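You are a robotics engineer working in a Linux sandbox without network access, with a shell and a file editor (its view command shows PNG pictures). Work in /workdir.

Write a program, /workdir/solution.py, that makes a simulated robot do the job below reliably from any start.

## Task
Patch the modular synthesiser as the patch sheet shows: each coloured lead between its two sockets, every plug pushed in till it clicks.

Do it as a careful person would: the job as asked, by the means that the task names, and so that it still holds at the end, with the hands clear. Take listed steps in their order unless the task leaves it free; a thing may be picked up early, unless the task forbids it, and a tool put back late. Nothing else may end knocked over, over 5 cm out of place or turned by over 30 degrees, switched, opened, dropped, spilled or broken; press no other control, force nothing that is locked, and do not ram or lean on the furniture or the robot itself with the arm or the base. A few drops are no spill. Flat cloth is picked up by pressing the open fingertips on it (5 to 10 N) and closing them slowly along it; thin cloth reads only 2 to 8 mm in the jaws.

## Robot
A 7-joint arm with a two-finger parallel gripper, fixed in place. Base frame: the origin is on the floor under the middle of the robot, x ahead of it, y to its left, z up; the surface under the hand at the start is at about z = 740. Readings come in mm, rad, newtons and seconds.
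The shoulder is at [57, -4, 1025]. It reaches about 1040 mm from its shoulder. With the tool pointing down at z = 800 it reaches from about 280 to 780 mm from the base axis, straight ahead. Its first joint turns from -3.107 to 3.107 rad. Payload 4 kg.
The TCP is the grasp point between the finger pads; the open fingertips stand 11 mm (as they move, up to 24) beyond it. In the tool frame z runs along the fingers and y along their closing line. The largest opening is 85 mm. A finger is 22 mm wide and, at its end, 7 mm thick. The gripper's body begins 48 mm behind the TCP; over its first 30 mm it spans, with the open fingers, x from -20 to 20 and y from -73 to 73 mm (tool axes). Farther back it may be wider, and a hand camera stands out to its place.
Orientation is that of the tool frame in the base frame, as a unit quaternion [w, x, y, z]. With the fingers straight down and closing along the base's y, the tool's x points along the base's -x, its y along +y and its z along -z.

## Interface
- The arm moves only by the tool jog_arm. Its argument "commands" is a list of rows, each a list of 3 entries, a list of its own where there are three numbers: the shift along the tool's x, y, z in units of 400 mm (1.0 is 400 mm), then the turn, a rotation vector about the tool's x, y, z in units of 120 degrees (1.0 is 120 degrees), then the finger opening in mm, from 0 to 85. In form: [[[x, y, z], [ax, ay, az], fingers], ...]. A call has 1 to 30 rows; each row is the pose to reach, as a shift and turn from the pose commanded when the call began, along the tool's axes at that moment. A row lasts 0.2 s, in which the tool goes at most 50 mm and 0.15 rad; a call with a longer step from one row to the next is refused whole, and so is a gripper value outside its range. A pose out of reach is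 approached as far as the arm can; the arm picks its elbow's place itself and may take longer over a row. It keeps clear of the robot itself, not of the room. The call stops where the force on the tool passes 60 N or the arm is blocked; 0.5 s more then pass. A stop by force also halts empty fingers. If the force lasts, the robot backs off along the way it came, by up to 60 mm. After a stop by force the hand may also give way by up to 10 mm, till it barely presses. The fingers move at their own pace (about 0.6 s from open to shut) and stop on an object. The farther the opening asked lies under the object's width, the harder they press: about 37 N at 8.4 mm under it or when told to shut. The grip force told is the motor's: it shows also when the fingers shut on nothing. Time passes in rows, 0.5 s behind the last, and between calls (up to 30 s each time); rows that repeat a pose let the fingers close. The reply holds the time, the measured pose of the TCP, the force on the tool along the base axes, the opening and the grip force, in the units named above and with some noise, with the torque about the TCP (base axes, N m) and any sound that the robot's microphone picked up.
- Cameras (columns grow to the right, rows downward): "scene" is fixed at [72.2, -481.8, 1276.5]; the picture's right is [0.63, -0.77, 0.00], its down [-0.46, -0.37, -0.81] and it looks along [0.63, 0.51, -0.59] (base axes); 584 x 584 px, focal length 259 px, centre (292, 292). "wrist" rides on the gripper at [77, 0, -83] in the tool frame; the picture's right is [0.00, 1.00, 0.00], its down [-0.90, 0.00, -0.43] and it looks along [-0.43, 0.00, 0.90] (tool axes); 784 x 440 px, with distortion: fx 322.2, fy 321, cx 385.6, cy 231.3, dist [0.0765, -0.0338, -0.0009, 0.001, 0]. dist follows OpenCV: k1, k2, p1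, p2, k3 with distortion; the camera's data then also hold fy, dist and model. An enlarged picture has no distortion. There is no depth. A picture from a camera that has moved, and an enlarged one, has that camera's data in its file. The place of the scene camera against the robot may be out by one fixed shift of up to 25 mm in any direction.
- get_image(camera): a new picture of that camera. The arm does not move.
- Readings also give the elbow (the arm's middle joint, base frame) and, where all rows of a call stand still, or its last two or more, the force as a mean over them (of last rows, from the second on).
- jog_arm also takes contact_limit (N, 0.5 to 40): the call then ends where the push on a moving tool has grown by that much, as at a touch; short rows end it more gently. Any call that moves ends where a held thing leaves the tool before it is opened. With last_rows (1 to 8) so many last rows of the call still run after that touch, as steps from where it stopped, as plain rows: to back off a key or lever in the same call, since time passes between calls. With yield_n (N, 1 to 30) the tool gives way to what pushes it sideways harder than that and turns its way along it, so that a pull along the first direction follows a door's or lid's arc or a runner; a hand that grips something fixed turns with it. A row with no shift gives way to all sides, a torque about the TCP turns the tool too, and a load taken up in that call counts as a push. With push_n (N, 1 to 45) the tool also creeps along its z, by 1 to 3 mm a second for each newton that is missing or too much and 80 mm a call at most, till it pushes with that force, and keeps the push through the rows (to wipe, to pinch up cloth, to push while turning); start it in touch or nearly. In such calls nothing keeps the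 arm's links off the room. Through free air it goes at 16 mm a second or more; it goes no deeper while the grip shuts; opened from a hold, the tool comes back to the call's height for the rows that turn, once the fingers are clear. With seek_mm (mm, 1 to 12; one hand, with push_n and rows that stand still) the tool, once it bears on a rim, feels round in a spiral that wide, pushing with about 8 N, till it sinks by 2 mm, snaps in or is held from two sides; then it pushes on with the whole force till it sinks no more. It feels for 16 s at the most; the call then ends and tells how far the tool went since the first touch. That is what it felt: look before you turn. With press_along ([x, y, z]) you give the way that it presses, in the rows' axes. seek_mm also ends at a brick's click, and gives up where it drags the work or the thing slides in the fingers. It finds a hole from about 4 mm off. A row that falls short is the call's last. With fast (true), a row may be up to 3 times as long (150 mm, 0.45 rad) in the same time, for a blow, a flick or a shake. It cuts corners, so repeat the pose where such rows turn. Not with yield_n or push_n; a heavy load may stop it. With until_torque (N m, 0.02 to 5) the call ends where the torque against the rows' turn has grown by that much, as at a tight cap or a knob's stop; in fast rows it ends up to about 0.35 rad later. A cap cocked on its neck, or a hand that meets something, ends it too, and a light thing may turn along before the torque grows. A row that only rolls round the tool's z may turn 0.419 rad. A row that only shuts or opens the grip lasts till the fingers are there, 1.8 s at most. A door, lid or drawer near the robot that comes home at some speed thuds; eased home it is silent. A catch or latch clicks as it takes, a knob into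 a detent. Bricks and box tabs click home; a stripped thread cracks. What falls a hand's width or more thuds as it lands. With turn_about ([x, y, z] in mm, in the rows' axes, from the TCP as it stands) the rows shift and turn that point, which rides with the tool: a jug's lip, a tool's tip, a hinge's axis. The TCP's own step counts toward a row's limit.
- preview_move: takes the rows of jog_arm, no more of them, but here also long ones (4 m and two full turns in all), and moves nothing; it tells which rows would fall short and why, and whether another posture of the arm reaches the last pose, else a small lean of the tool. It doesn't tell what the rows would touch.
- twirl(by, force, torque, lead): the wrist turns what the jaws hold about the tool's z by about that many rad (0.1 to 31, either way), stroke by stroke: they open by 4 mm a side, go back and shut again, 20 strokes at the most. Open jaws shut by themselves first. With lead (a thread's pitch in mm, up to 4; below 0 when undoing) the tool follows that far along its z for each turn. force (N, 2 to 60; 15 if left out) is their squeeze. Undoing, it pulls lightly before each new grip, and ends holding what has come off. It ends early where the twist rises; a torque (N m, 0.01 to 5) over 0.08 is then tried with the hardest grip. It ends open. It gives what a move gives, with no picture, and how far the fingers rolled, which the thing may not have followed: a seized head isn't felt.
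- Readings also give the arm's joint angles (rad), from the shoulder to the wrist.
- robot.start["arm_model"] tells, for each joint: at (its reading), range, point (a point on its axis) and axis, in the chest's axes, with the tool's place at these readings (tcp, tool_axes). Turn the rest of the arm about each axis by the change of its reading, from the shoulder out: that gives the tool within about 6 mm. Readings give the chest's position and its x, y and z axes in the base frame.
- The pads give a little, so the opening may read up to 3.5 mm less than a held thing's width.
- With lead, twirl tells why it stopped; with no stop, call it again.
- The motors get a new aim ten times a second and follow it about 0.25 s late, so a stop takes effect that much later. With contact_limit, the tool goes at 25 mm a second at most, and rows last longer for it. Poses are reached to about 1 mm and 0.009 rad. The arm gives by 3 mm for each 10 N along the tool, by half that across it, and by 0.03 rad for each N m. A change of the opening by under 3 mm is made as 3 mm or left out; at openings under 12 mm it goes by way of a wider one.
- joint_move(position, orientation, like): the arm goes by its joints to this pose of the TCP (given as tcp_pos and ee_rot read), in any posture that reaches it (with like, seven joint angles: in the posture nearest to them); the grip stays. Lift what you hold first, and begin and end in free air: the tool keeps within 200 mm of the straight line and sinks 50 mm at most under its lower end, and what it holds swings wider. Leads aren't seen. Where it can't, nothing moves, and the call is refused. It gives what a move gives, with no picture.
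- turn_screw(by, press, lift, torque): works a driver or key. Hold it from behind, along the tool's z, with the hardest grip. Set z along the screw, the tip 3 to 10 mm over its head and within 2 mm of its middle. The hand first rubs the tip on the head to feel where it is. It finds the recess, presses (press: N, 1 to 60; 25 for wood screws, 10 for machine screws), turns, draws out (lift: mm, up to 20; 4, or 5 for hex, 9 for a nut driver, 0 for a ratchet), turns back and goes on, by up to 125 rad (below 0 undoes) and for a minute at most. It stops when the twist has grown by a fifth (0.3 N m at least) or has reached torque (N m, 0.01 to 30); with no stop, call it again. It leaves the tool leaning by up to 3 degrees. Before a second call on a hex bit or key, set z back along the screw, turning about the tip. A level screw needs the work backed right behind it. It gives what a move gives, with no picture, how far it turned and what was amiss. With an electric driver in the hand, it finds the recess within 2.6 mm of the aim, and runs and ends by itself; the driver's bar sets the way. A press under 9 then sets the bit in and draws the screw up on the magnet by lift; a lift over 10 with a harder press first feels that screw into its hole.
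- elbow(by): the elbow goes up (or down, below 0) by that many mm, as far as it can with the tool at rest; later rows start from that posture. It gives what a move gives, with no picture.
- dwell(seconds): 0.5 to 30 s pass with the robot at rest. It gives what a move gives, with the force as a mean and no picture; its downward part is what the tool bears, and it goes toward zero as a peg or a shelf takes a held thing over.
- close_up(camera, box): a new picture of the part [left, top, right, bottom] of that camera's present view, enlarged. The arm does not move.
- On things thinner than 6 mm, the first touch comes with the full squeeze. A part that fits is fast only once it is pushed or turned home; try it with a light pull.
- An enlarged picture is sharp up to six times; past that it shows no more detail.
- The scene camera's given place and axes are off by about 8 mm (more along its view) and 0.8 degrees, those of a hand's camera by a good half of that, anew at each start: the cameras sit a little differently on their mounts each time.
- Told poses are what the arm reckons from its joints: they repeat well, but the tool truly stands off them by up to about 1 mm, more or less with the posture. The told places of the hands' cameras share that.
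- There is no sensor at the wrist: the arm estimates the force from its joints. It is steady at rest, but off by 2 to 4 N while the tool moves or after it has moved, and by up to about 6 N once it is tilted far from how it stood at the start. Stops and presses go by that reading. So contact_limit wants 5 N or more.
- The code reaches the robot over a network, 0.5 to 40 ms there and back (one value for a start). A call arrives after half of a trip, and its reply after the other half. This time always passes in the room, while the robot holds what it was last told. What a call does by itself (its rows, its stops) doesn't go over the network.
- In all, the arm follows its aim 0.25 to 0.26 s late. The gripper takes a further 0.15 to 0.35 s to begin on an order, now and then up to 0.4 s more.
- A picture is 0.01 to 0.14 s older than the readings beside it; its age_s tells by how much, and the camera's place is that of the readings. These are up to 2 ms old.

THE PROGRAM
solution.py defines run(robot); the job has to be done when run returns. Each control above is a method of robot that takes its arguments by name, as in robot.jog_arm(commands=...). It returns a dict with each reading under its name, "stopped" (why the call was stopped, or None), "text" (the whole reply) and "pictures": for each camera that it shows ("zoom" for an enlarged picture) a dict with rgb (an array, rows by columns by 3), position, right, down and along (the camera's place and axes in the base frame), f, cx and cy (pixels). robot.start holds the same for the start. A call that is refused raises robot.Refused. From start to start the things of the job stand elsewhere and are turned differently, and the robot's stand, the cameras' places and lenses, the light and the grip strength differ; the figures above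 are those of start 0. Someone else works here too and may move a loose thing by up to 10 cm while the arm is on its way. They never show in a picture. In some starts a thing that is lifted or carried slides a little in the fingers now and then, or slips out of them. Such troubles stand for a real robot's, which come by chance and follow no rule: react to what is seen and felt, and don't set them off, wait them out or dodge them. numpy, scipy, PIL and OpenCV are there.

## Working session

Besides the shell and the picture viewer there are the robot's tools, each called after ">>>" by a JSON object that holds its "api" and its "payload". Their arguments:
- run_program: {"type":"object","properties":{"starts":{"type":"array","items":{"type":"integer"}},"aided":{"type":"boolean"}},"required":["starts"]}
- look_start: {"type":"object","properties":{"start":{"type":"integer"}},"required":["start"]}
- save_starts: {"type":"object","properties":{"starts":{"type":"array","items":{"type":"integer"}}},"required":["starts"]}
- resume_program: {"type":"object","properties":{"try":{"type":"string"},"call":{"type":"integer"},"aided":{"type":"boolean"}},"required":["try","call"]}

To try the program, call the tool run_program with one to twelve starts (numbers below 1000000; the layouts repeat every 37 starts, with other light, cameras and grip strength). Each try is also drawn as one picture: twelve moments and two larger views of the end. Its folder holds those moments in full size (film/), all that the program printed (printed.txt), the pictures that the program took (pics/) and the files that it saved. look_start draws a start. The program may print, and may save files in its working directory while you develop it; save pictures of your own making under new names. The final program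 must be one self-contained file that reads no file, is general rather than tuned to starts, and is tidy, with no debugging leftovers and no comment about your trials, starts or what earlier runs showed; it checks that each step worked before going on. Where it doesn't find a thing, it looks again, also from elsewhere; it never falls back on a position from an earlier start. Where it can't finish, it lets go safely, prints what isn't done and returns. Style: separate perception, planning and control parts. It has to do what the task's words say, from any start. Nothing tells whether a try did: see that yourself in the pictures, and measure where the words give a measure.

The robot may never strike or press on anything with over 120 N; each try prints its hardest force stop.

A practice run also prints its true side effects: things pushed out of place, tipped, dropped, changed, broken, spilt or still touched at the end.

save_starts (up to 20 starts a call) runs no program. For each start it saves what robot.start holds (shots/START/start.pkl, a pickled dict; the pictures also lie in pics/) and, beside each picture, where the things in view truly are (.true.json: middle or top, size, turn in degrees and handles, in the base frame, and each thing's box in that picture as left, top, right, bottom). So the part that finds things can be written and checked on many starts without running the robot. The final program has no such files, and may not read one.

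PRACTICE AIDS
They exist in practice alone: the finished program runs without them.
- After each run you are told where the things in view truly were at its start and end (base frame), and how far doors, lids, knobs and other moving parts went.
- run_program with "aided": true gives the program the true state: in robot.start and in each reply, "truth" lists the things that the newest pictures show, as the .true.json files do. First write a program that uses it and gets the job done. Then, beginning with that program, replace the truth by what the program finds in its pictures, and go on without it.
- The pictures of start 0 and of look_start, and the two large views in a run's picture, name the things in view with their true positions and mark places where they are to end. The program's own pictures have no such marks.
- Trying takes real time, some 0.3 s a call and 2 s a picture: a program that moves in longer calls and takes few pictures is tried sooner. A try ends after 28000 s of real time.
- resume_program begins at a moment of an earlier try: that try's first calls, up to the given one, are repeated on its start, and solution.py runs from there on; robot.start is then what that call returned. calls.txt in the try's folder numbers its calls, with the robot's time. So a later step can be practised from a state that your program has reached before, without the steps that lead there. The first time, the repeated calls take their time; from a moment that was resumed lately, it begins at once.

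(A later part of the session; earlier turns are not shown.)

```bash
cd /workdir/dev; cat src/80_job.py
```

```text
# =============================================================================
# Control: looking
# =============================================================================

# Looks, as (target in desk coordinates, azimuth against the synthesiser's, tilt, distance).
DESK_LOOKS = (((0, 60, 20), 0, 6, 400), ((-370, 50, 0), 20, 0, 400), ((370, 50, 0), -25, 0, 400))
PANEL_LOOKS = (((-60, 0, 57), -45, 22, 340), ((60, 0, 57), 30, 22, 340))
SHEET_LOOKS = (((0, -260, 200), -5, 40, 480), ((0, -260, 200), -20, 35, 420), ((0, -260, 160), 15, 45, 540))
SEARCH_LOOKS = (((-150, 120, 0), -30, 0, 330), ((150, 120, 0), -60, 0, 330),
                ((-480, -20, 0), 0, 15, 430), ((480, -20, 0), -40, 15, 430))

# Looks at a seated plug, as (azimuth against the synthesiser's, tilt, distance).
SOCKET_LOOKS = ((-55, 0, 280), (35, -8, 280))


class GiveUp(Exception):
    """The job cannot go on."""


class Lookout:
    """Takes the hand camera about, and keeps what it has shown."""

    def __init__(self, arm):
        self.arm = arm
        self.kinematics = arm.kinematics
        self.synth = None
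        self.scene = None
        self.views = []
        self.patch = {}

    @property
    def desk_z(self):
        return self.synth.desk_z if self.synth else NOMINAL_DESK_Z

    # ---- going about with empty fingers

    def rise(self):
        """Take the hand up to where the arm may swing; where it falls short, unwind the wrist and try again."""
        for turn, aside in ((0, 0), (25, 0), (25, 80), (-25, 80)):
            pose = self.arm.pose
            if pose.place[2] > self.desk_z + TRAVEL_HEIGHT - 15:
                return
            clear = self.kinematics.within_reach(pose.at_height(max(pose.place[2], self.desk_z + 120)))
            bearing = self.kinematics.bearing(pose.place)
            above = Pose(pose.place + heading(bearing - math.copysign(90, bearing)) * aside,
                         pose.azimuth - turn * np.sign(self.arm.joints[-1]))
            with contextlib.suppress(Shortfall):
                return self.arm.follow([*([] if turn else [clear]), overhead(self.kinematics, above, self.desk_z)])
        if self.arm.pose.place[2] < self.desk_z + CARRY_HEIGHT:
            raise Setback("the hand could not be raised")

    def travel(self, pose, posture):
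        """Go by the joints; to flip the wrist, or where the arm finds no way, by postures high over the desk."""
        self.rise()
        if not needs_flip(self.arm.joints, posture):
            with contextlib.suppress(Setback):
                return self.arm.swing_to(posture, pose)
        for waypoint in self.kinematics.waypoints(self.arm.joints, posture):
            self.arm.swing_to(waypoint)
        self.arm.swing_to(posture, pose)

    def face(self, target, azimuth, tilt, distance):
        """Point the camera at the target; returns whether the arm got there."""
        pose, postures = reachable_viewpoint(self.kinematics, self.desk_z, target, azimuth, tilt, distance)
        for posture in sorted(postures, key=lambda joints: (100 * self.kinematics.strain(joints)
                                                            + np.abs(joints - self.arm.joints).sum())):
            try:
                self.travel(pose, posture)
                self.arm.set_opening(WIDE_OPEN)
                return True
            except Setback as setback:
                print("A look failed:", setback)
        return False

    def looks(self, table):
        for target, azimuth, tilt, distance in table:
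            if self.face(self.synth.on_desk(target), self.synth.azimuth + azimuth, tilt, distance):
                yield self.arm.view()

    # ---- the synthesiser and its sheet

    def search_synth(self, view):
        """Find the synthesiser in that picture, or else look round for it."""
        bearing = self.kinematics.bearing(self.synth.origin if self.synth else self.arm.pose.place)

        def views():
            if view:
                yield view
            for turn, reach in [*grid((0, -30, 30), (560, 430)), *grid((-60, 60), (520,))]:
                target = self.kinematics.shoulder * (1, 1, 0) + heading(bearing + turn) * reach
                if self.face(target + UP * (self.desk_z + SOCKET_HEIGHT), bearing + turn - 10, 5, 430):
                    yield self.arm.view()

        for seen in views():
            synth = find_synth(seen, self.synth)
            if synth:
                self.synth = synth
                return
        raise GiveUp("the synthesiser was not found")

    def calibrate(self):
        """Fit the camera's mount and the panel together, from views that agree on where the panel is."""
        for _ in range(3):
            views = list(self.looks(PANEL_LOOKS + DESK_LOOKS[::-1]))
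            self.arm.calibration.mount = np.zeros(6)
            synth = self.synth
            for reach in (9, 3.5, 3.5):
                synth, _ = fit_synth(views, synth, reach, height_doubt=10, calibrate=True)
            close = views[:len(PANEL_LOOKS)] + views[-1:]
            if all(count_of(LAMPS, match_marks(view, synth, 2.5)[0]) >= 3 for view in close):
                self.synth = synth
                self.arm.calibration.learn_wood(views, synth)
                return
            self.search_synth(views[-1] if views else None)
        raise GiveUp("the panel could not be measured")

    def read_patch(self):
        for target, azimuth, tilt, distance in SHEET_LOOKS:
            target = self.synth.on_desk(target)
            if self.face(target, self.synth.azimuth + azimuth, tilt, distance):
                for zoom in (1.7, 1.2):
                    self.patch = read_sheet(self.arm.close_view(target, zoom), self.synth) or {}
                    if self.patch:
                        return
        raise GiveUp("the patch sheet could not be read")

    # ---- the leads

    def look_at_panel(self):
        self.views = list(self.looks(DESK_LOOKS[:1]))
        self.search_synth(self.views[0] if self.views else None)

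    def socket_gap(self, number, colour):
        """How far that plug stands out from home, by close looks; None where it is not in the socket."""
        target = self.synth.plug_at(number, colour).place
        views = [self.arm.close_view(target, 2.5) for azimuth, tilt, distance in SOCKET_LOOKS
                 if self.face(target, self.synth.azimuth + azimuth, tilt, distance)]
        return seated_gap(views or self.views, self.synth, number, colour)

    def look_at_leads(self, seated, thorough):
        """Look at the desk: at less where a begun lead's other plug is in sight, at more where plugs are not."""
        colours = list(seated.values())
        edge = self.scene.edge if self.scene else None
        if edge and self.views and not thorough:
            self.scene = Scene.seen_in(self.views, self.synth, seated, edge)
            if any(np.linalg.norm(plug.place - self.synth.origin) < 330
                   for colour in colours for plug in self.scene.loose[colour]):
                return
        self.views += self.looks(DESK_LOOKS[1:])
        self.scene = Scene.seen_in(self.views, self.synth, seated, edge)
        for look in SEARCH_LOOKS:
            if any(colours.count(colour) + len(self.scene.loose[colour]) < 2 for colour in self.patch):
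                self.views += self.looks([look])
                self.scene = Scene.seen_in(self.views, self.synth, seated, self.scene.edge)

    # ---- things near the fingers

    def sight_plug(self, plug, earlier_views):
        """The plug as a close look, and those before it, show it; and the picture."""
        view = self.arm.close_view(plug.place, 2.0)
        found, score = plug_on_desk(view, plug.colour, plug.place)
        if score < 0.3:
            raise Setback(f"the {plug.colour} plug is not where it was seen")
        found, agreement = plug_close_up([*earlier_views, view], found, self.desk_z)
        if agreement < 0.4 or abs(wrap(found.azimuth - plug.azimuth)) > 40:
            raise Setback(f"the {plug.colour} plug does not lie as it was seen")
        return found, view

    def sight_grip(self, expected):
        """How the plug sits between the fingers, and the picture that shows it."""
        pose = self.arm.pose
        view = self.arm.close_view(pose.to_base(expected.point(-12)), 2.5)
        grip = held_plug(view, pose, expected)
        if grip is None or not self.arm.holds_plug:
            raise Setback(f"the {expected.colour} plug is not held properly")
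        return grip, view

    def sight_socket(self, number, view):
        """The panel, shifted to where that socket's ring shows, or else the marks round it."""
        offset = socket_offset(view, self.synth, number)
        if offset is not None:
            return replace(self.synth, origin=self.synth.origin + offset)
        synth, marks = fit_synth([self.arm.view()], self.synth, 3.9, height_doubt=0.5)
        if len(marks) < 4:
            raise Setback("the panel is not where it was seen")
        return synth


# =============================================================================
# Control: handling
# =============================================================================

SEEKING_FORCE, PUSH_FORCES, RESTING_FORCE = 30.0, (30.0, 45.0), 5.0
TOUCH_LIMIT, CORD_LIMIT, LIGHT_PULL, FIRM_PULL = 7.0, 14.0, 8.0, 35.0
SAFE_MARGIN = 55.0

# The pull at which each stage of a move is stopped; those without one go smoothly instead.
STAGE_LIMITS = {"shift": 9.0, "draw": 9.0, "lift": CORD_LIMIT, "approach": CORD_LIMIT}


class Hand:
    """Picks plugs up, carries them, and pushes them home."""

    def __init__(self, arm, lookout):
        self.arm = arm
        self.lookout = lookout
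        self.kinematics = arm.kinematics
        self.trail = []
        self.entered = {}
        self.clicked = set()

    @property
    def synth(self):
        return self.lookout.synth

    # ---- taking and leaving

    def pick_up(self, move):
        """Take the move's plug off the desk; returns the grip."""
        arm, desk_z = self.arm, self.synth.desk_z
        self.lookout.travel(overhead(self.kinematics, move.grasp(desk_z), desk_z), move.posture)
        arm.set_opening(GRASP_OPENING + 12)
        views = []
        for i in range(len(CLOSE_LOOKS)):
            arm.follow([close_looks(self.kinematics, move.grasp(desk_z), self.synth)[i]], stride=25.0)
            plug, view = self.lookout.sight_plug(move.plug, views)
            views.append(view)
            move = replace(move, plug=plug)
        arm.set_opening(GRASP_OPENING)
        self.come_down(move.grasp(desk_z), views)
        grip = move.plug.in_tool(arm.pose)
        self.trail = [arm.pose]
        arm.set_opening(0.0)
        if not arm.holds_plug:
            raise Setback(f"the fingers shut to {arm.width:.1f} mm on the {move.plug.colour} plug")
        return grip

    def come_down(self, grasp, views):
        """Bring the open fingers to a grasp, down where the fewest cords are in the way and then along the plug."""
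        def hindrance(pose):
            cords = lead_volume(views, finger_ways(pose, self.synth.desk_z)).any(axis=1).sum()
            return cords + np.linalg.norm(pose.place - grasp.place) / 8

        for pose in sorted(ways_in(self.kinematics, grasp, self.synth), key=hindrance)[:3]:
            self.arm.follow([self.kinematics.within_reach(pose.shifted(UP * 30))], stride=25.0)
            if self.arm.lower_to(pose, TOUCH_LIMIT) < 2.0:
                if pose is not grasp:
                    self.arm.creep([grasp], CORD_LIMIT)
                return
            self.arm.follow([self.arm.pose.shifted(UP * 20)])
        raise Setback("the fingers did not get down beside the plug")

    def let_go(self):
        """Open the fingers a little and draw them off what they held."""
        self.arm.set_opening(GRASP_OPENING)
        self.trail = []
        pose = self.arm.pose
        with contextlib.suppress(Shortfall):
            self.arm.follow([pose.shifted(unit(UP - pose.axes[:, 2]) * 35)], stride=15.0)

    # ---- carrying

    def carry(self, corners, limit):
        """Take the held plug through the corners, noting the way so that it can be brought back."""
        path = fine_path(self.kinematics, self.arm.pose.turned_near(self.trail[-1].azimuth), corners, 25.0)
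        try:
            if limit:
                self.arm.creep(path, limit)
            else:
                self.arm.follow(path, stride=25.0, smoothing=6)
        finally:
            reached = self.arm.pose
            nearest = np.argmin([row_count(reached.turned_near(pose.azimuth), pose, 25.0) for pose in path])
            self.trail += path[:nearest + 1]
        if not self.arm.holds_plug:
            raise Setback("the plug has slipped out of the fingers")

    def bring_back(self):
        """Take the held plug back along its way till it is low over the desk, and set it down well inside the edge."""
        scene, way = self.lookout.scene, []
        for pose in self.trail[-2::-1] or self.trail:
            way.append(pose)
            lowered = pose.at_height(self.trail[0].place[2] + 1.5)
            if pose.place[2] < self.synth.desk_z + 60 and clears_things(lowered, GRASP_OPENING, self.synth):
                break
        self.arm.follow(way, stride=25.0)
        inner = lowered.shifted(-scene.edge[1] * max(0.0, SAFE_MARGIN - scene.edge_margin(lowered.place)))
        if clears_things(inner, GRASP_OPENING, self.synth) and not self.kinematics.overreach(inner):
            self.arm.nudge_to(inner.at_height(self.arm.pose.place[2]), 15.0, contact_limit=CORD_LIMIT)
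            lowered = replace(lowered, place=self.arm.pose.at_height(lowered.place[2]).place)
        self.arm.lower_to(lowered, TOUCH_LIMIT)

    def lay_down(self, planner, number, grip, twin_place):
        """Lay the plug that is held before that socket on the desk; returns whether there was a way."""
        seated = [self.synth.socket(other) for other, colour in self.entered.items() if colour == grip.colour]
        tilt = np.clip(math.degrees(math.atan2(grip.axis[2], -grip.axis[0])), -10, 30)
        corners = planner.laying_path(grip.colour, number, (*seated, twin_place)[0], tilt, self.arm.pose, self.arm.joints)
        if corners:
            self.arm.creep([*corners[:-1], corners[-1].shifted(UP * 30)], CORD_LIMIT)
            self.arm.lower_to(corners[-1], TOUCH_LIMIT)
        return corners is not None

    # ---- sockets

    def push_home(self, number):
        """With the pin in its socket, push straight on till the plug clicks; returns whether it did."""
        clicks = self.arm.clicks
        for force in PUSH_FORCES:
            self.arm.press(self.synth.inward, force)
            if self.arm.clicks > clicks:
                self.clicked.add(number)
                break
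        self.arm.press(self.synth.inward, RESTING_FORCE)
        return self.arm.clicks > clicks

    def draw_out(self, number, limit):
        """Pull the held plug out of its socket with no more than that force; returns whether it came."""
        start = self.arm.pose
        self.arm.nudge_to(start.shifted(-self.synth.inward * STANDOFF), 4.0, contact_limit=limit)
        if (start.place - self.arm.pose.place) @ self.synth.inward < PIN_LENGTH + 10 or not self.arm.holds_plug:
            return False
        del self.entered[number]
        self.clicked.discard(number)
        return True

    def insert(self, number, grip):
        """From before the socket, bring the pin into it and push it home; one that does not click comes out again."""
        arm, inward = self.arm, self.synth.inward
        for _ in range(3):
            for gap in (PIN_LENGTH + 23, PIN_LENGTH + 3):
                grip, view = self.lookout.sight_grip(grip)
                pose = inserting_pose(self.kinematics, self.lookout.sight_socket(number, view), grip, number, gap)
                if pose is None:
                    raise Setback("the plug has turned too far in the fingers")
                arm.creep([pose], CORD_LIMIT)
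            clicks = arm.clicks
            arm.press(inward, SEEKING_FORCE, seek_mm=4)
            travelled = (arm.pose.place - pose.place) @ inward
            if arm.clicks > clicks or travelled > 12:
                self.entered[number] = grip.colour
                if arm.clicks > clicks:
                    return self.clicked.add(number)
                arm.nudge_to(pose.shifted(inward * (travelled - 1)), 10.0)
                if self.push_home(number) or not self.draw_out(number, LIGHT_PULL):
                    return None
            else:
                arm.follow([pose.shifted(-inward * (STANDOFF - PIN_LENGTH))], stride=10.0)
        raise Setback(f"the plug did not go home in socket {number}")

    def take_seated(self, number, gap):
        """Take hold of the plug that stands so far out of that socket; returns the grip."""
        colour = self.entered[number]
        level = lying_plug(colour, np.zeros(3), 0, 0)
        for tilt in (22.0, 27.0, 18.0, 14.0):
            grip = level.in_tool(grasp_pose(level, tilt, False, 0).shifted(np.array([-3.0, 0, -3.0])))
            pose = holding(grip, self.synth.plug_at(number, colour, max(gap, 0.0)))
            way = approach_from_above(self.kinematics, self.synth.desk_z, [
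                pose.shifted(UP * 45), pose, *(pose.shifted(self.synth.inward * far) for far in (gap + 6, -STANDOFF))])
            if way:
                self.lookout.travel(*way)
                self.arm.set_opening(GRASP_OPENING)
                self.arm.follow([pose.shifted(UP * 45)], stride=25.0)
                self.arm.lower_to(pose, TOUCH_LIMIT)
                self.arm.set_opening(0.0)
                if not self.arm.holds_plug:
                    raise Setback(f"the fingers did not get hold of the plug in socket {number}")
                return grip
        raise Setback(f"the plug in socket {number} is out of reach")

    # ---- whole steps

    def make(self, move, planner):
        """Make a move; where it fails, put the plug down before the Setback goes on."""
        grip, stage = self.pick_up(move), None
        try:
            self.carry([self.kinematics.within_reach(self.trail[0].shifted(UP * 25))], CORD_LIMIT)
            grip, _ = self.lookout.sight_grip(grip)
            if move.socket and not inserting_pose(self.kinematics, self.synth, grip, move.socket, STANDOFF):
                raise Setback("the plug sits too far turned in the fingers")
            start = self.arm.pose.turned_near(self.trail[-1].azimuth)
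            for stage, corners in move.stages(self.synth, self.kinematics, start, grip).items():
                if stage == "lower":
                    self.arm.lower_to(corners[-1].shifted(UP), TOUCH_LIMIT)
                else:
                    self.carry(corners, STAGE_LIMITS.get(stage))
            if move.socket:
                self.insert(move.socket, grip)
        except Setback:
            if self.arm.holds_something and move.socket not in self.entered:
                if stage not in ("cross", "lay", "approach") or not self.lay_down(planner, move.socket, grip, move.park):
                    self.bring_back()
            raise
        self.let_go()

    def press_again(self, number, gap):
        """Push on a plug that is in its socket but not home."""
        self.take_seated(number, gap)
        self.push_home(number)
        self.let_go()

    def unplug(self, number, gap, planner):
        """Take a plug out of its socket again, and lay it on the desk."""
        grip = self.take_seated(number, gap)
        if not self.draw_out(number, FIRM_PULL):
            raise Setback(f"the plug did not come out of socket {number}")
        if not self.lay_down(planner, number, grip, None):
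            self.insert(number, grip)
        self.let_go()

    def touch_case(self):
        """Lower the open fingers astride the cheek till they touch the case; returns their height."""
        self.arm.nudge_to(self.arm.pose.shifted(-UP * 18), 2.0, contact_limit=6)
        return self.arm.pose.place[2]

    def hop(self, side, lengths):
        """Lift that end of the case a little and set it down farther back, so that its foot steps over a cord.

        While the foot comes down on the cord, the case stands higher, and goes on by the next length.
        Returns how far it went.
        """
        arm, gone = self.arm, 0.0
        ways = ((grasp, approach_from_above(self.kinematics, self.synth.desk_z, [
            grasp.shifted(UP * 20), grasp, *hop_path(self.synth, side, grasp, sum(lengths))]))
                for grasp in cheek_grasps(self.synth, side))
        grasp, way = next((option for option in ways if option[1]), (None, None))
        if way is None:
            raise Setback("the end of the case is out of reach")
        self.lookout.travel(*way)
        arm.set_opening(GRASP_OPENING)
        arm.follow([grasp.shifted(UP * 10)])
        level = self.touch_case()
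        for length in lengths:
            arm.set_opening(0.0)
            if abs(arm.width - CHEEK_WIDTH) > 3:
                raise Setback("the fingers did not get hold of the case")
            arm.jog(hop_path(self.synth, side, arm.pose.at_height(level), length))
            gone += length
            arm.set_opening(GRASP_OPENING)
            arm.nudge_to(arm.pose.at_height(level + 10), 10.0)
            if self.touch_case() < level + 2.0:
                break
        self.let_go()
        return gone

    def get_clear(self):
        try:
            if self.arm.opening == 0:
                self.let_go()
            self.lookout.rise()
        except Setback as setback:
            print("The hand could not be drawn back:", setback)


# =============================================================================
# Control: the job
# =============================================================================

MOST_ROUNDS, MOST_IDLE_ROUNDS = 60, 16
MOST_TIGHTENINGS, MOST_SECOND_TRIES = 2, 4
FIRST_HOP, NEXT_HOP, MOST_HOPPED = 46.0, 20.0, 86.0

# How far a plug may seem to stand out: one that has clicked, in a far look, and one that has not, in close ones.
CLICKED_GAP, SILENT_GAP = 6.0, 2.0


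class Job:
    """Looks, lets the planner choose a move, makes it, and looks again, till every plug is home."""

    def __init__(self, robot):
        self.arm = Arm(robot)
        self.lookout = Lookout(self.arm)
        self.hand = Hand(self.arm, self.lookout)
        self.start_view = View(robot.start["pictures"]["wrist"], self.arm.calibration)
        self.history = History()
        self.gaps = {}
        self.pressed = set()
        self.snagged = set()
        self.tightenings = collections.Counter()
        self.second_tries = collections.Counter()
        self.hopped = 0.0

    def is_home(self, number):
        gap = self.gaps.get(number, math.inf)
        return gap < CLICKED_GAP if number in self.hand.clicked else gap < SILENT_GAP and number in self.pressed

    def unfinished(self):
        """The sockets that do not yet have their plug home, with the colour that belongs there."""
        return {number: colour for colour, sockets in self.lookout.patch.items() for number in sockets
                if not self.is_home(number)}

    def check_sockets(self):
        """Measure how far each plug that was put in stands out; where there is doubt, look closely."""
        self.lookout.look_at_panel()
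        self.gaps = {}
        for number, colour in list(self.hand.entered.items()):
            gap = seated_gap(self.lookout.views, self.lookout.synth, number, colour)
            if gap is None or gap > CLICKED_GAP or number not in self.hand.clicked:
                gap = self.lookout.socket_gap(number, colour)
            if gap is None:
                del self.hand.entered[number]
                self.hand.clicked.discard(number)
            else:
                self.gaps[number] = gap
        self.pressed &= set(self.gaps)

    def unhook(self, planner, colour, side):
        """The next step in freeing a cord that may lie round a foot of the case."""
        if self.tightenings[colour] < MOST_TIGHTENINGS and self.lookout.scene.slack(colour, side) > 35:
            self.tightenings[colour] += 1
            move = planner.tightening_move(colour, side)
            if move:
                return self.hand.make(move, planner)
        self.tightenings[colour] = MOST_TIGHTENINGS - 1
        self.snagged.discard(colour)
        count = int((MOST_HOPPED - (self.hopped or FIRST_HOP)) / NEXT_HOP)
        lengths = ([] if self.hopped else [FIRST_HOP]) + [NEXT_HOP] * count
        self.hopped += lengths[0]
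        self.hopped += self.hand.hop(side, lengths) - lengths[0]

    def redo(self, number, planner):
        """Take the plug out of that socket, so that it can be put in afresh."""
        self.pressed.discard(number)
        self.second_tries[number] = 0
        self.hand.unplug(number, self.gaps[number], planner)

    def attempt(self, move, planner):
        self.history.note(move, planner.synth)
        try:
            self.hand.make(move, planner)
        except Setback as setback:
            self.history.failures.append(move.plug)
            if isinstance(setback, Contact):
                self.snagged.add(move.plug.colour)
            raise

    def finish_lead(self, number, planner, thorough):
        """Go on with the lead whose first plug is in that socket; where its other plug cannot be had, start afresh."""
        colour = self.hand.entered[number]
        move = planner.best_move(colour) if self.second_tries[number] < MOST_SECOND_TRIES else None
        if move:
            self.second_tries[number] += 1
            self.attempt(move, planner)
        elif thorough:
            self.redo(number, planner)
        else:
            raise Setback(f"the other {colour} plug cannot be taken")

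    def begin_lead(self, planner):
        """Begin the next lead, once no cord lies round a foot of the case."""
        if self.hopped + NEXT_HOP <= MOST_HOPPED:
            for colour in sorted(planner.waiting):
                side = planner.scene.ringed_foot(colour, 25.0 if colour in self.snagged else 6.0)
                if side:
                    return self.unhook(planner, colour, side)
        move = planner.next_move()
        if move is None:
            raise Setback("no loose plug can be taken")
        return self.attempt(move, planner)

    def one_step(self, thorough):
        """Do the next step towards the patch."""
        entered = self.hand.entered
        unsure = [number for number in entered if not self.is_home(number)]
        if unsure and unsure[0] not in self.pressed:
            self.pressed.add(unsure[0])
            return self.hand.press_again(unsure[0], self.gaps[unsure[0]])
        self.lookout.look_at_leads(dict(entered), thorough)
        planner = Planner(self.lookout.scene, self.lookout.patch, self.arm.kinematics, self.history)
        begun = [number for number, colour in entered.items() if planner.free_sockets(colour)]
        if unsure:
            return self.redo(unsure[0], planner)
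        if begun:
            return self.finish_lead(begun[0], planner, thorough)
        return self.begin_lead(planner)

    def work(self):
        self.lookout.search_synth(self.start_view)
        self.lookout.calibrate()
        self.lookout.read_patch()
        fewest, idle_rounds, thorough = math.inf, 0, True
        for _ in range(MOST_ROUNDS):
            self.check_sockets()
            left = len(self.unfinished())
            if not left:
                return
            idle_rounds = 0 if left < fewest else idle_rounds + 1
            fewest = min(fewest, left)
            if idle_rounds > MOST_IDLE_ROUNDS:
                break
            try:
                self.one_step(thorough)
                thorough = False
            except Setback as setback:
                print("Setback:", setback)
                self.hand.get_clear()
                thorough = True
        raise GiveUp("too many steps failed")


def run(robot):
    job = Job(robot)
    try:
        job.work()
        print("Patched:", ", ".join(f"{colour} {a} to {b}" for colour, (a, b) in job.lookout.patch.items()))
    except (GiveUp, Setback) as reason:
        job.hand.get_clear()
        left = ", ".join(f"{colour} in socket {number}" for number, colour in job.unfinished().items())
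        print(f"Stopped, as {reason}. Not done: {left or 'the whole patch'}.")
```

```bash
cd /workdir/dev; cat src/55_paths.py src/40_scene.py
```

```text
# =============================================================================
# Planning: poses and paths
# =============================================================================

GRASP_OPENING = 24.0
TRAVEL_HEIGHT = 215.0
CARRY_HEIGHT = 173.0
STANDOFF = PIN_LENGTH + 32.0
EASY_STRAIN = 0.04

# Where a plug is looked at from on the way down to it, as (aside, over the grasp).
CLOSE_LOOKS = ((45.0, 125.0), (-20.0, 85.0))

# A free plug hangs so far behind the held one, and its tip so much lower than the cord is long.
HANG_BEHIND, HANG_EXTRA = 75.0, 58.0
HANG_CLEARANCE = 105.0
LANE_FRONT = 100.0

# The aims that hop one end of the case backward, as (inward, share of the way back, up).
HOP = ((0, 0, 14), (2, 0, 25), (3, 0, 29), (3.5, 0.1, 29), (4, 0.4, 29), (4, 0.78, 29), (4, 1, 28),
       (4, 1, 22), (2, 1, 13), (1, 1, 5), (1, 1, 0))


def viewpoint(target, azimuth, tilt, distance):
    """The pose in which the camera has the target in the middle of its picture."""
    pose = Pose(np.zeros(3), azimuth, tilt)
    return pose.shifted(target - direction(azimuth, tilt + CAMERA_LEAN - 95) * distance - pose.to_base(CAMERA_PLACE))


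def reachable_viewpoint(kinematics, desk_z, target, azimuth, tilt, distance):
    """A pose near that viewpoint that the arm reaches, and its postures."""
    changes = grid((0, -12, 12, -25, 25, -45), (0, -10, 10, -20))
    for more_azimuth, more_tilt in sorted(changes, key=lambda change: np.abs(change).sum()):
        pose = viewpoint(target, azimuth + more_azimuth, tilt + more_tilt, distance)
        pose = kinematics.within_reach(pose.at_height(max(pose.place[2], desk_z + TRAVEL_HEIGHT)))
        postures = kinematics.postures(pose)
        if postures:
            return pose, postures
    return None, []


def grasp_pose(plug, tilt, flipped, desk_z):
    """The pose with the fingertips astride a plug on the desk.

    The camera is on the cord's side (flipped: on the pin's), and the fingers tilt away from it.
    """
    pose = Pose(np.zeros(3), plug.azimuth + 180 * flipped, tilt + (-plug.pitch if flipped else plug.pitch))
    lowest = max(desk_z + 1.3, plug.place[2] - 8)
    tips = plug.point(17.5) * (1, 1, 0) + UP * (lowest + FINGER_HALF_WIDTH * abs(math.sin(math.radians(pose.tilt))))
    return pose.shifted(tips - pose.to_base((0, 0, FINGER_TIP)))


def holding(grip, goal):
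    """The pose that brings a plug, held as the grip says in tool axes, to the goal."""
    x, _, z = grip.axis
    if x < 0:
        pose = Pose(np.zeros(3), goal.azimuth, math.degrees(math.atan2(z, -x)) + goal.pitch)
    else:
        pose = Pose(np.zeros(3), goal.azimuth + 180, math.degrees(math.atan2(-z, x)) - goal.pitch)
    return pose.shifted(goal.place - pose.to_base(grip.place))


def inserting_pose(kinematics, synth, grip, number, gap):
    """The pose that holds a plug so far from home before its socket, aslant where the arm needs it; or None."""
    tip = synth.socket(number) - synth.inward * (gap - PIN_LENGTH)
    for slant in (-1.5, 3, -6, 7):
        axis = direction(synth.azimuth, PANEL_SLOPE - 90 + slant)
        pose = holding(grip, Plug(grip.colour, tip - axis * (PIN_LENGTH + GRIP_POINT), axis))
        if (not kinematics.overreach(pose) and not kinematics.overreach(pose.shifted(synth.inward * (gap + 6)))
                and clears_things(pose.shifted(synth.inward * (gap - 12)), PLUG_WIDTH, synth, 0.0)):
            return pose
    return None


def overhead(kinematics, pose, desk_z):
    """A pose above that one, from which the arm may go elsewhere by its joints."""
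    return kinematics.within_reach(kinematics.leaning_out(pose.at_height(desk_z + TRAVEL_HEIGHT)))


def close_looks(kinematics, grasp, synth):
    """The poses from which a plug is looked at on the way down to it, the first one away from the case."""
    left = heading(grasp.azimuth + 90)
    away = max((left, -left), key=lambda way: synth.case_distance(grasp.place + way * 20))
    return [kinematics.within_reach(grasp.shifted(away * aside + UP * height)) for aside, height in CLOSE_LOOKS]


def ways_in(kinematics, grasp, synth):
    """The poses in which the fingers may come down, on a plug or before or behind it, to slide along it then."""
    poses = [grasp.shifted(heading(grasp.azimuth) * shift) for shift in (12, -12, 24, -24, 36)]
    return [grasp] + [pose for pose in poses
                      if clears_things(pose, GRASP_OPENING, synth) and not kinematics.overreach(pose)]


def finger_ways(grasp, desk_z):
    """The points through which the fingertips come down to a grasp, as a grid of places by heights."""
    across = GRASP_OPENING / 2 + np.array([0.0, 3, 6, 9])
    tips = grasp.to_base(grid(np.arange(-12, 13, 3), (*across, *-across), (FINGER_TIP,)))
    return tips[:, None] * (1, 1, 0) + np.outer(desk_z + np.arange(3, 70, 3), UP)


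@dataclass(frozen=True)
class Move:
    """One plug's way to a socket, or to a better place on the desk.

    With a draw, the plug first goes there, to pull its cord out from under the case.  With a park, the
    whole lead is lifted and its other plug, the twin, is laid down there.  The hand turns by the turn.
    """
    plug: Plug
    tilt: float
    flipped: bool
    goal: Plug
    turn: float
    socket: int = None
    twin: Plug = None
    park: np.ndarray = None
    draw: np.ndarray = None
    posture: np.ndarray = None

    def grasp(self, desk_z):
        return grasp_pose(self.plug, self.tilt, self.flipped, desk_z)

    def stages(self, synth, kinematics, start, grip):
        """The corners of the path from just over the grasp, by the names of its stages."""
        def raised(pose, height):
            return kinematics.within_reach(pose.at_height(synth.desk_z + height))

        def aloft(spot, clearance):
            place = spot * (1, 1, 0) + heading(end.azimuth) * HANG_BEHIND
            place[2] = synth.desk_z + clearance + CORD_LENGTH[self.plug.colour] + HANG_EXTRA
            return kinematics.within_reach(kinematics.leaning_out(Pose(place, end.azimuth)))

        end = holding(grip, self.goal).turned_near(start.azimuth + self.turn)
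        if self.socket is None:
            low = [raised(start, 52), raised(end, 52)]
            clear = all(clears_things(pose, PLUG_WIDTH, synth, 5.0) for pose in resampled(low, 25))
            return {"shift": low if clear else [raised(start, CARRY_HEIGHT), raised(end, CARRY_HEIGHT)],
                    "lower": [end]}
        stages = {}
        if self.draw is not None:
            far = kinematics.leaning_out(replace(start, place=self.draw)).blend(replace(start, place=self.draw), 0.5)
            stages["draw"] = [raised(start, 55), kinematics.within_reach(far)]
            start = stages["draw"][-1]
        over_start = raised(kinematics.leaning_out(start), CARRY_HEIGHT)
        over_end = raised(end, CARRY_HEIGHT)
        if self.park is None:
            return {**stages, "lift": [over_start, over_end], "approach": [end]}
        spots = hanging_route(synth, self.twin.point(BOOT_END), self.park)
        touch = aloft(self.park, -12)
        drop = over_end.place[2] - touch.place[2]
        return {**stages,
                "lift": [over_start, aloft(spots[0], 45)],
                "cross": [aloft(spot, HANG_CLEARANCE) for spot in spots],
                "lay": [touch.blend(over_end, share).at_height(touch.place[2] + drop * share ** 1.5)
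                        for share in np.linspace(0, 1, 7)],
                "approach": [end]}


def hanging_route(synth, first, last):
    """The places over which a hanging plug goes, in front of the case rather than over it."""
    line = np.linspace(first, last, 30) * (1, 1, 0) + UP * synth.desk_z
    if synth.case_distance(line[5:]).min() > 45:
        return [first, last]
    right = synth.desk_coordinates(first)[0]
    return [first, synth.on_desk((np.clip(right, -CASE_HALF_WIDTH - 60, CASE_HALF_WIDTH + 60), LANE_FRONT, 0)), last]


def fine_path(kinematics, start, corners, stride):
    """Evenly spaced poses from the start through the corners, all within reach."""
    return [kinematics.within_reach(pose) for pose in resampled([start, *corners], stride)]


def clear_path(synth, path):
    return all(clears_things(pose, PLUG_WIDTH, synth, 1.0) for pose in path)


def easiest_posture(kinematics, postures, path):
    """Of the postures from which the arm gets along the path, the one with least strain, and that strain."""
    best = (math.inf, None)
    for posture in postures:
        track = kinematics.follow(posture, path) if best[0] > EASY_STRAIN else None
        if track:
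            strains = [kinematics.strain(joints) for joints in track]
            best = min(best, (max(strains) / 2 + strains[-1], posture), key=lambda option: option[0])
    return best


def rehearsed(move, synth, kinematics):
    """The move with a posture in which the arm gets through it, or None; a hanging lead may turn either way."""
    grasp = move.grasp(synth.desk_z)
    grip = move.plug.in_tool(grasp)
    entry = overhead(kinematics, grasp, synth.desk_z)
    postures = kinematics.postures(entry)
    for turn in [move.turn] + ([] if move.park is None else [move.turn - math.copysign(360, move.turn)]):
        stages = replace(move, turn=turn).stages(synth, kinematics, grasp, grip)
        corners = [*close_looks(kinematics, grasp, synth), grasp, *itertools.chain(*stages.values())]
        path = fine_path(kinematics, entry, corners, 40)
        if move.socket:
            path += resampled([path[-1], path[-1].shifted(synth.inward * STANDOFF)], 40)
        _, posture = easiest_posture(kinematics, postures if clear_path(synth, path) else [], path)
        if posture is not None:
            return replace(move, turn=turn, posture=posture)
    return None


def approach_from_above(kinematics, desk_z, poses):
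    """A pose over the first of these and a posture in it from which the arm gets through them, or None."""
    if any(kinematics.overreach(pose) for pose in poses):
        return None
    entry = overhead(kinematics, poses[0], desk_z)
    _, posture = easiest_posture(kinematics, kinematics.postures(entry), fine_path(kinematics, entry, poses, 40))
    return None if posture is None else (entry, posture)


def cheek_grasps(synth, side):
    """The poses with the fingertips astride the top of that wooden cheek, the best first."""
    top = synth.on_desk((side * (CASE_HALF_WIDTH - CHEEK_WIDTH / 2), -66, CASE_HEIGHT))
    for tilt, way in grid((0, 9, 16), (1, -1)):
        pose = Pose(np.zeros(3), synth.azimuth + 90 * (1 - way), tilt * way)
        corner = FINGER_HALF_WIDTH * math.sin(math.radians(tilt))
        yield pose.shifted(top + UP * corner - pose.to_base((0, 0, FINGER_TIP)))


def hop_path(synth, side, grasp, length):
    """The aims that lift that end of the case a little, swing it back about the far feet, and set it down."""
    return [replace(grasp.shifted(synth.desk_axes @ (-side * inward, -share * length, up)),
                    azimuth=grasp.azimuth + side * math.degrees(share * length / (CASE_HALF_WIDTH + FOOT_ASIDE)))
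            for inward, share, up in HOP]


# =============================================================================
# Perception: the whole scene
# =============================================================================

@dataclass(frozen=True)
class Scene:
    """What a round of looks has shown: the colours in the sockets, the loose plugs, and maps of the cords."""
    synth: Synth
    edge: tuple
    seated: dict
    loose: dict
    maps: dict

    @staticmethod
    def seen_in(views, synth, seated, edge=None):
        loose = {}
        for colour in LEAD_CHROMA:
            plugs = distinct_plugs([found for view in views for found in loose_plugs(view, synth, colour)])
            loose[colour] = plugs[:2 - list(seated.values()).count(colour)]
        if edge is None:
            inside = [plug.place for plugs in loose.values() for plug in plugs]
            edge = front_edge(views, synth, np.array([synth.on_desk((0, 100, 0)), *inside]))
        return Scene(synth, edge, seated, loose, lead_maps(views, synth))

    def edge_margin(self, points):
        """How far the points lie inside the desk's front edge."""
        return (self.edge[0] - np.asarray(points)) @ self.edge[1]

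    def covered(self, points, colours):
        """For each point, how far leads of those colours lie there."""
        right, front, _ = self.synth.desk_coordinates(points).T
        rows = np.clip((front - DESK_FRONT[0]) / DESK_CELL + 0.5, 0, len(DESK_FRONT) - 1).astype(int)
        columns = np.clip((right - DESK_RIGHT[0]) / DESK_CELL + 0.5, 0, len(DESK_RIGHT) - 1).astype(int)
        return sum((self.maps[colour][rows, columns] for colour in colours), np.zeros(len(rows)))

    def plug_distance(self, points, ignored):
        """The least level distance from the points to the axis of a loose plug."""
        stations = np.linspace(-PIN_LENGTH, BOOT_END, 20)
        axes = [plug.point(stations) for plugs in self.loose.values() for plug in plugs
                if not any(plug is other for other in ignored)]
        if not axes:
            return math.inf
        return np.linalg.norm((np.vstack(axes)[:, None] - points)[..., :2], axis=-1).min()

    def lies_under(self, colour, other):
        """Whether the other lead crosses over this one, which then shows in two pieces there."""
        masks = [(self.maps[name] > 0.4).astype(np.uint8) for name in (colour, other)]
        meetings = cv2.dilate(cv2.dilate(masks[0], disc(2)) & cv2.dilate(masks[1], disc(2)), disc(4))
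        count, labels = cv2.connectedComponents(meetings)
        pieces = np.zeros(2)
        for label in range(1, count):
            pieces += [cv2.connectedComponents(mask * (labels == label))[0] for mask in masks]
        return pieces[0] > pieces[1]

    def entries(self, colour):
        """The places, in desk coordinates, where a cord of that colour goes under the case."""
        half, front = CASE_HALF_WIDTH + 10, CASE_FRONT + 10
        corners = [(-half, -CASE_BACK, 0), (-half, front, 0), (half, front, 0), (half, -CASE_BACK, 0)]
        ring = np.vstack([np.linspace(a, b, int(math.dist(a, b))) for a, b in zip(corners, corners[1:])])
        shown = np.flatnonzero(self.covered(self.synth.on_desk(ring), [colour]) > 0.4)
        return [ring[run].mean(axis=0) for run in np.split(shown, np.flatnonzero(np.diff(shown) > 6) + 1)
                if len(run) > 1]

    def ringed_foot(self, colour, leeway):
        """The side (1 right, -1 left, else 0) of the front foot round which that cord may lie.

        Its two strands then run to either side of the foot, and it is long enough to get behind it.
        """
        plugs = self.loose[colour]
        if len(plugs) < 2:
            return 0
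        places = self.synth.desk_coordinates([plug.place for plug in plugs]) * (1, 1, 0)
        for side, pair in itertools.product((1, -1), itertools.combinations(self.entries(colour), 2)):
            foot = np.array([side * FOOT_ASIDE, FOOT_FRONT, 0])
            strands = list(zip(places, min(pair, pair[::-1], key=lambda ends: sum(map(math.dist, places, ends)))))
            length = sum(math.dist(place, entry) + math.dist(entry, foot) for place, entry in strands)
            asides = [np.cross(unit(entry - place), foot - place)[2] for place, entry in strands]
            if length < CORD_LENGTH[colour] + 25 + leeway and min(asides) < leeway and max(asides) > -leeway:
                return side
        return 0

    def slack(self, colour, side):
        """How much longer a cord is than the straight way from its plugs round that foot."""
        foot = self.synth.on_desk((side * FOOT_ASIDE, FOOT_FRONT, 0))
        return CORD_LENGTH[colour] - 20 - sum(math.dist(plug.point(BOOT_END), foot) for plug in self.loose[colour])
```

```bash
cd /workdir/dev; cat src/60_choice.py
```

```text
# =============================================================================
# Planning: which plug goes where next
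# =============================================================================

INSERTING_TILTS = (18.0, 22.0, 14.0, 27.0)
SHIFTING_TILTS = (0.0, 14.0, -14.0, 26.0, -26.0, -38.0, 38.0, -50.0)
LOOP_FRONT = 185.0
SHIFT_COST = 3.5

# A twin touches down so much nearer to the first socket than the cord is long, and the cord then springs
# back.  It comes to rest (so far aside of that socket, turned so far from the sockets' way) when it is laid
# on the side to which the cord bends, and when it is laid against the bend.
PARK_SLACK = 100.0
TWIN_WITH_BEND, TWIN_AGAINST_BEND = (185.0, 66.0), (115.0, 83.0)

# Places beside a plug, as (behind the shoulder, aside): between the jaws, under the fingers, and the room
# that a laid plug wants.
JAW_PRINT = grid(np.arange(6, 33, 2), (-12, -10, -8, 8, 10, 12))
FINGER_PRINT = grid(np.arange(6, 37, 2), (-25, -22, -19, -16, -13, -10, 10, 13, 16, 19, 22, 25))
PLUG_ROOM = grid(np.arange(-40, 71, 4), np.arange(-36, 37, 4))


def beside(plug, pattern):
    return plug.point(pattern[:, 0]) + heading(plug.azimuth + 90) * pattern[:, 1:]


def cheapest(options, most=None):
    """The (cost, option) pairs whose cost is finite, the cheapest first."""
    return sorted((option for option in options if option[0] < math.inf), key=lambda option: option[0])[:most]


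@dataclass(frozen=True)
class Parking:
    """A way to begin a lead: its first socket, and the side, place and room for the twin."""
    socket: int
    side: int
    spot: np.ndarray
    room: np.ndarray


class History:
    """What has been tried: the plugs whose move failed, the shifts of each lead, and the parkings by socket and side."""

    def __init__(self):
        self.failures = []
        self.shifts = collections.Counter()
        self.parks = collections.Counter()

    def note(self, move, synth):
        if move.socket is None:
            self.shifts[move.plug.colour] += 1
        elif move.park is not None:
            self.parks[move.socket, np.sign(synth.desk_coordinates(move.park)[0] - RINGS[move.socket - 1, 0])] += 1


def bend_side(plug, twin):
    """The side (1 right, -1 left) to which the cord bends, as seen along the plug."""
    return math.copysign(1, (twin.place - plug.place) @ heading(plug.azimuth - 90))


class Planner:
    """Chooses the next move in a scene. Costs are in no unit; 1 is a small drawback."""

    def __init__(self, scene, patch, kinematics, history):
        self.scene, self.synth = scene, scene.synth
        self.patch = patch
        self.kinematics = kinematics
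        self.history = history
        self.waiting = frozenset(colour for colour in patch if len(self.free_sockets(colour)) == 2)
        for name in ("inserting_tilts", "parkings", "lead_cost", "first_cost", "order_cost"):
            setattr(self, name, functools.lru_cache(maxsize=None)(getattr(self, name)))

    def free_sockets(self, colour):
        return [number for number in self.patch[colour] if number not in self.scene.seated]

    def pairs(self, colour):
        """Each loose plug of that lead, with the other one (or itself, where there is none)."""
        plugs = self.scene.loose[colour]
        return list(zip(plugs, plugs[::-1]))

    # ---- single plugs

    def can_grasp(self, plug, tilt, flipped=False, margin=5.0):
        pose = grasp_pose(plug, tilt, flipped, self.synth.desk_z)
        return (not self.kinematics.overreach(pose) and not self.kinematics.overreach(pose.shifted(UP * 30))
                and clears_things(pose, GRASP_OPENING, self.synth, margin))

    def inserting_tilts(self, colour, number):
        """The tilts with which a plug may be taken off the desk for that socket, with some reach to spare."""
        def reaches(tilt):
            grip = level.in_tool(grasp_pose(level, tilt, False, 0))
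            return not any(self.kinematics.overreach(holding(grip, self.synth.plug_at(number, colour, gap)))
                           for gap in (-12, STANDOFF))

        level = lying_plug(colour, np.zeros(3), 0, 0)
        return sorted(filter(reaches, INSERTING_TILTS), key=lambda tilt: not reaches(tilt - 3))

    def grasping_tilts(self, plug, number):
        return [tilt for tilt in self.inserting_tilts(plug.colour, number) if self.can_grasp(plug, tilt)]

    def last_moves(self, plug, number):
        """The moves of a lead's second plug to its socket, turning it so that the cord does not wind round it."""
        first = next(other for other in self.patch[plug.colour] if other != number)
        side = math.copysign(90, self.synth.desk_coordinates(plug.place)[0] - RINGS[first - 1, 0])
        turn = side + wrap(self.synth.azimuth - plug.azimuth - side)
        goal = self.synth.plug_at(number, plug.colour, STANDOFF)
        return [Move(plug, tilt, False, goal, turn, number) for tilt in self.grasping_tilts(plug, number)[:3]]

    def gets_home(self, plug, number):
        return any(rehearsed(move, self.synth, self.kinematics) for move in self.last_moves(plug, number)[:2])

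    def lying_there(self, colour, waiting):
        """The other leads that lie as they were seen, once only these are still waiting."""
        return [other for other in self.patch if other != colour and (other in waiting or other not in self.waiting)]

    def grasp_cost(self, plug, waiting):
        """For what lies between the jaws and under the fingers."""
        others = self.lying_there(plug.colour, waiting)
        points = beside(plug, FINGER_PRINT)
        return (0.5 * max(0.0, BODY_RADIUS + 1 - self.scene.plug_distance(points, [plug]))
                + 20 * self.scene.covered(points, others).mean()
                + 30 * self.scene.covered(beside(plug, JAW_PRINT), others).mean())

    def resting_cost(self, plug, number):
        """For a plug that is to be laid there and picked up again for that socket, other leads apart."""
        ends = plug.point([-PIN_LENGTH, BOOT_END])
        edge, case = self.scene.edge_margin(ends).min(), self.synth.case_distance(ends).min()
        if edge < 10 or case < 25:
            return math.inf
        strays = [lying_plug(plug.colour, plug.place + heading(way) * 25, plug.azimuth + turn, self.synth.desk_z)
                  for way, turn in ((0, 20), (90, -20), (180, -20), (270, 20))]
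        awkward = sum(not self.grasping_tilts(stray, number) for stray in strays)
        return max(0.0, 55 - edge) / 10 + max(0.0, 55 - case) / 15 + 1.2 * awkward

    def crowding_cost(self, colour, room, waiting):
        """For laying a plug in that room, among leads of which these are still on the desk and the rest fitted."""
        right, front, _ = self.synth.desk_coordinates(room).T
        cost = 25 * self.scene.covered(room, self.lying_there(colour, waiting)).mean()
        for other in set(self.patch) - {colour} - waiting:
            low, high = sorted(RINGS[np.array(self.patch[other]) - 1, 0])
            cost += 12 * np.mean((right > low - 15) & (right < high + 15) & (front < LOOP_FRONT))
        return cost

    def laying_cost(self, plug, number):
        return self.resting_cost(plug, number) + self.crowding_cost(plug.colour, beside(plug, PLUG_ROOM), self.waiting)

    # ---- the order of the leads

    def parkings(self, colour, bend):
        """The ways to lay the twin of a lead whose cord bends to that side, with their costs."""
        synth, options = self.synth, []
        for (first, second), side in itertools.product(itertools.permutations(self.patch[colour]), (1, -1)):
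            right = RINGS[first - 1, 0]
            touch = right + side * (CORD_LENGTH[colour] - PARK_SLACK)
            front = np.clip(self.scene.edge_margin(synth.on_desk((touch, 0, 0))) - 75, 50, 100)
            aside, turn = TWIN_WITH_BEND if side == bend else TWIN_AGAINST_BEND
            twin = lying_plug(colour, synth.on_desk((right + side * aside, 42 + 0.75 * front, 0)),
                              synth.azimuth - side * turn, synth.desk_z)
            room = synth.on_desk(grid(np.linspace(right + side * (aside - 65), touch + side * 15, 40),
                                      front + np.arange(-30, 61, 4), (0,)))
            cost = (min(self.resting_cost(twin, second), 12.0) + 4.0 * (not self.gets_home(twin, second))
                    + 3.0 * (side * (second - first) < 0) + 1.0 * (side != bend) + 6.0 * self.history.parks[first, side])
            options.append((cost, Parking(first, side, synth.on_desk((touch, front, 0)), room)))
        return options

    def parking_costs(self, colour, bend, waiting):
        """The ways to lay the twin among the leads, of which these are still on the desk."""
        return [(cost + self.crowding_cost(colour, parking.room, waiting), parking)
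                for cost, parking in self.parkings(colour, bend)]

    def lead_cost(self, colour, other):
        """For fitting a lead while the other is on the desk: for lifting it from under that, or burying that."""
        low, high = sorted(RINGS[np.array(self.patch[colour]) - 1, 0])
        loop = self.synth.on_desk(grid(np.arange(low - 15, high + 16, 3), np.arange(30, LOOP_FRONT, 3), (0,)))
        return min(self.scene.covered(loop, [other]).sum() / 25, 6.0) + 8.0 * self.scene.lies_under(colour, other)

    def first_cost(self, colour, waiting):
        """The cost of fitting the waiting leads, this one first and the rest in their best order."""
        rest = waiting - {colour}
        own = min((cost + self.grasp_cost(plug, rest) + SHIFT_COST * (not self.grasping_tilts(plug, parking.socket))
                   for plug, twin in self.pairs(colour)
                   for cost, parking in self.parking_costs(colour, bend_side(plug, twin), rest)), default=0.0)
        return own + sum(self.lead_cost(colour, other) for other in rest) + self.order_cost(rest)

    def order_cost(self, waiting):
        return min((self.first_cost(colour, waiting) for colour in waiting), default=0.0)

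    def lead_order(self):
        """The waiting leads, the best one to begin with first."""
        failed = [plug.colour for plug in self.history.failures[-4:]]
        return sorted(self.waiting, key=lambda colour: (
            self.first_cost(colour, self.waiting) + 3.0 * max(0, failed.count(colour) - 1), colour))

    # ---- moves

    def draws(self, twin):
        """The places, the best first, to which a plug may be drawn to get its cord out from under the case."""
        entries = self.scene.entries(twin.colour)
        if not entries:
            return [None]
        middle = np.mean(entries, axis=0)
        core = np.clip(middle, (70 - CASE_HALF_WIDTH, 70 - CASE_BACK, 0), (CASE_HALF_WIDTH - 70, CASE_FRONT - 70, 0))
        outward = azimuth_of(self.synth.desk_axes @ (middle - core))
        return [twin.point(BOOT_END) + heading(outward + turn) * CORD_LENGTH[twin.colour] * share + UP * 110
                for share, turn in ((0.8, 0), (0.8, -25), (0.8, 25), (0.55, 0))]

    def first_moves(self, plug, twin, bend):
        """The moves that begin a lead with that plug, with their costs."""
        turn, draws = wrap(self.synth.azimuth - plug.azimuth), self.draws(twin)
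        for cost, parking in self.parking_costs(plug.colour, bend, self.waiting):
            goal = self.synth.plug_at(parking.socket, plug.colour, STANDOFF)
            for (i, tilt), (j, draw) in itertools.product(enumerate(self.grasping_tilts(plug, parking.socket)[:2]),
                                                          enumerate(draws)):
                yield cost + 0.5 * (i + j), Move(plug, tilt, False, goal, turn, parking.socket, twin, parking.spot, draw)

    def inserting_moves(self, plug, twin, bend):
        """The moves of a plug straight to a socket, with their costs."""
        sockets = self.free_sockets(plug.colour)
        if len(sockets) == 2:
            return list(self.first_moves(plug, twin, bend))
        return [(0.3 * i + max(0.0, abs(move.turn) - 130) / 15, move)
                for i, move in enumerate(self.last_moves(plug, sockets[0]))]

    def moves_to(self, plug, goals):
        """Moves of the plug to these (cost, goal) on the desk, with their costs."""
        number = self.free_sockets(plug.colour)[0]
        grasps = [(tilt, flipped) for tilt in SHIFTING_TILTS for flipped in (False, True)
                  if self.can_grasp(plug, tilt, flipped)]
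        goals = [(cost, goal) for cost, goal in goals if grasps and self.scene.edge_margin(goal.place) > 30
                 and self.scene.plug_distance(goal.point([-PIN_LENGTH, 0, GRIP_POINT, BOOT_END]), [plug]) > 32]
        for cost, goal in cheapest((cost + self.laying_cost(goal, number), goal) for cost, goal in goals):
            usable = itertools.islice((grasp for grasp in grasps if self.can_grasp(goal, *grasp)), 3)
            yield [(cost + 0.5 * rank, Move(plug, tilt, flipped, goal, wrap(goal.azimuth - plug.azimuth)))
                   for rank, (tilt, flipped) in enumerate(usable)]

    def shifting_goals(self, plug):
        """Places near a plug at which it could be picked up for a socket, with their costs."""
        colour = plug.colour
        anchors = [self.synth.socket(number) for number in self.patch[colour] if number in self.scene.seated]
        for distance, way, turn in grid((60, 110, 160, 230), np.arange(0, 360, 30), (0, -40, 40, -80, 80)):
            goal = lying_plug(colour, plug.place + heading(way) * distance, plug.azimuth + turn, self.synth.desk_z)
            tethered = all(np.linalg.norm(goal.point(BOOT_END) - anchor) < CORD_LENGTH[colour] - 60 for anchor in anchors)
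            if tethered and self.can_grasp(goal, INSERTING_TILTS[1]):
                yield SHIFT_COST + 2.5 * self.history.shifts[colour] + (distance - 60) / 60 + abs(turn) / 50, goal

    def best_shift(self, plug, twin, bound):
        """The move to a better place that costs least with the move to a socket after it, if under the bound."""
        best, bend, found = (bound, None), bend_side(plug, twin), 0
        for moves in itertools.islice(self.moves_to(plug, self.shifting_goals(plug)), 50):
            if moves and moves[0][0] < best[0] and found < 6:
                goal = moves[0][1].goal
                sequel, _ = self.first_possible(self.inserting_moves(goal, twin, bend), best[0] - moves[0][0], 4)
                cost, move = self.first_possible(moves, best[0] - sequel) if sequel < math.inf else (sequel, None)
                if move:
                    best, found = (cost + sequel, move), found + 1
        return best if best[1] else (math.inf, None)

    def tightening_move(self, colour, side):
        """A move that draws a cord out from under the case or, if it lies round that foot, tight against the foot."""
        foot = self.synth.on_desk((side * FOOT_ASIDE, FOOT_FRONT, 0))
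        wanted = self.scene.slack(colour, side) + 25
        moves = []
        for plug, twin in self.pairs(colour):
            way = azimuth_of(plug.place - foot)
            apart = math.copysign(1, wrap(way - azimuth_of(twin.place - foot)))
            length = np.linalg.norm((plug.place - foot)[:2])
            goals = [(swing / 25 + 8 * (1 - share) + self.grasp_cost(plug, self.waiting),
                      lying_plug(colour, foot + heading(way + apart * swing) * (length + wanted * share),
                                 way + apart * swing * turn, self.synth.desk_z))
                     for swing, share, turn in grid(np.arange(0, 91, 10), (1, 0.75, 0.5), (1, 0.5))]
            moves += itertools.chain(*itertools.islice(self.moves_to(plug, goals), 10))
        return self.first_possible(moves)[1]

    def first_possible(self, moves, bound=math.inf, most=24):
        """The cheapest of the moves under the bound that the arm gets through, with its cost."""
        for cost, move in cheapest(moves, most):
            move = rehearsed(move, self.synth, self.kinematics) if cost < bound else None
            if move:
                return cost, move
        return math.inf, None

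    def best_move(self, colour):
        """The best move of a plug of that lead, or None."""
        options = []
        for plug, twin in self.pairs(colour):
            failures = sum(np.linalg.norm(failed.place - plug.place) < 20 for failed in self.history.failures)
            own = self.grasp_cost(plug, self.waiting) + 2.0 * failures
            cost, move = self.first_possible(self.inserting_moves(plug, twin, bend_side(plug, twin)))
            options.append((own + cost + 2.0 * failures, move, own, plug, twin))
        best = min((option[:2] for option in options), key=lambda option: option[0], default=(math.inf, None))
        for _, _, own, plug, twin in options:
            if best[0] > own + SHIFT_COST:
                cost, shift = self.best_shift(plug, twin, best[0] - own)
                best = (own + cost, shift) if shift else best
        return best[1]

    def next_move(self):
        """The best move towards beginning a lead, or None."""
        return next(filter(None, map(self.best_move, self.lead_order())), None)

    def laying_path(self, colour, number, tether, tilt, pose, joints):
        """The corners by which a plug that is held before that socket is laid down within reach of its tether."""
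        synth, goals = self.synth, []
        for aside, front, turn in grid((0, -50, 50, -100, 100), (90, 115, 140), (0, -30, 30)):
            spot = synth.on_desk((RINGS[number - 1, 0] + aside, front, 0))
            goal = lying_plug(colour, spot, synth.azimuth + turn, synth.desk_z)
            if tether is None or 100 < np.linalg.norm(spot - tether) < CORD_LENGTH[colour] - 50:
                goals.append((self.laying_cost(goal, number) + abs(aside) / 60 + abs(turn) / 40, goal))
        for (_, goal), more_tilt in itertools.product(cheapest(goals, 8), (0, 15, 30)):
            end = grasp_pose(goal, tilt + more_tilt, False, synth.desk_z).shifted(UP * 3).turned_near(pose.azimuth)
            corners = [self.kinematics.within_reach(corner.at_height(synth.desk_z + CARRY_HEIGHT))
                       for corner in (pose, end)] + [end]
            path = fine_path(self.kinematics, pose, corners, 40)[1:]
            if not self.kinematics.overreach(end) and clear_path(synth, path) and self.kinematics.follow(joints, path):
                return corners
        return None
```

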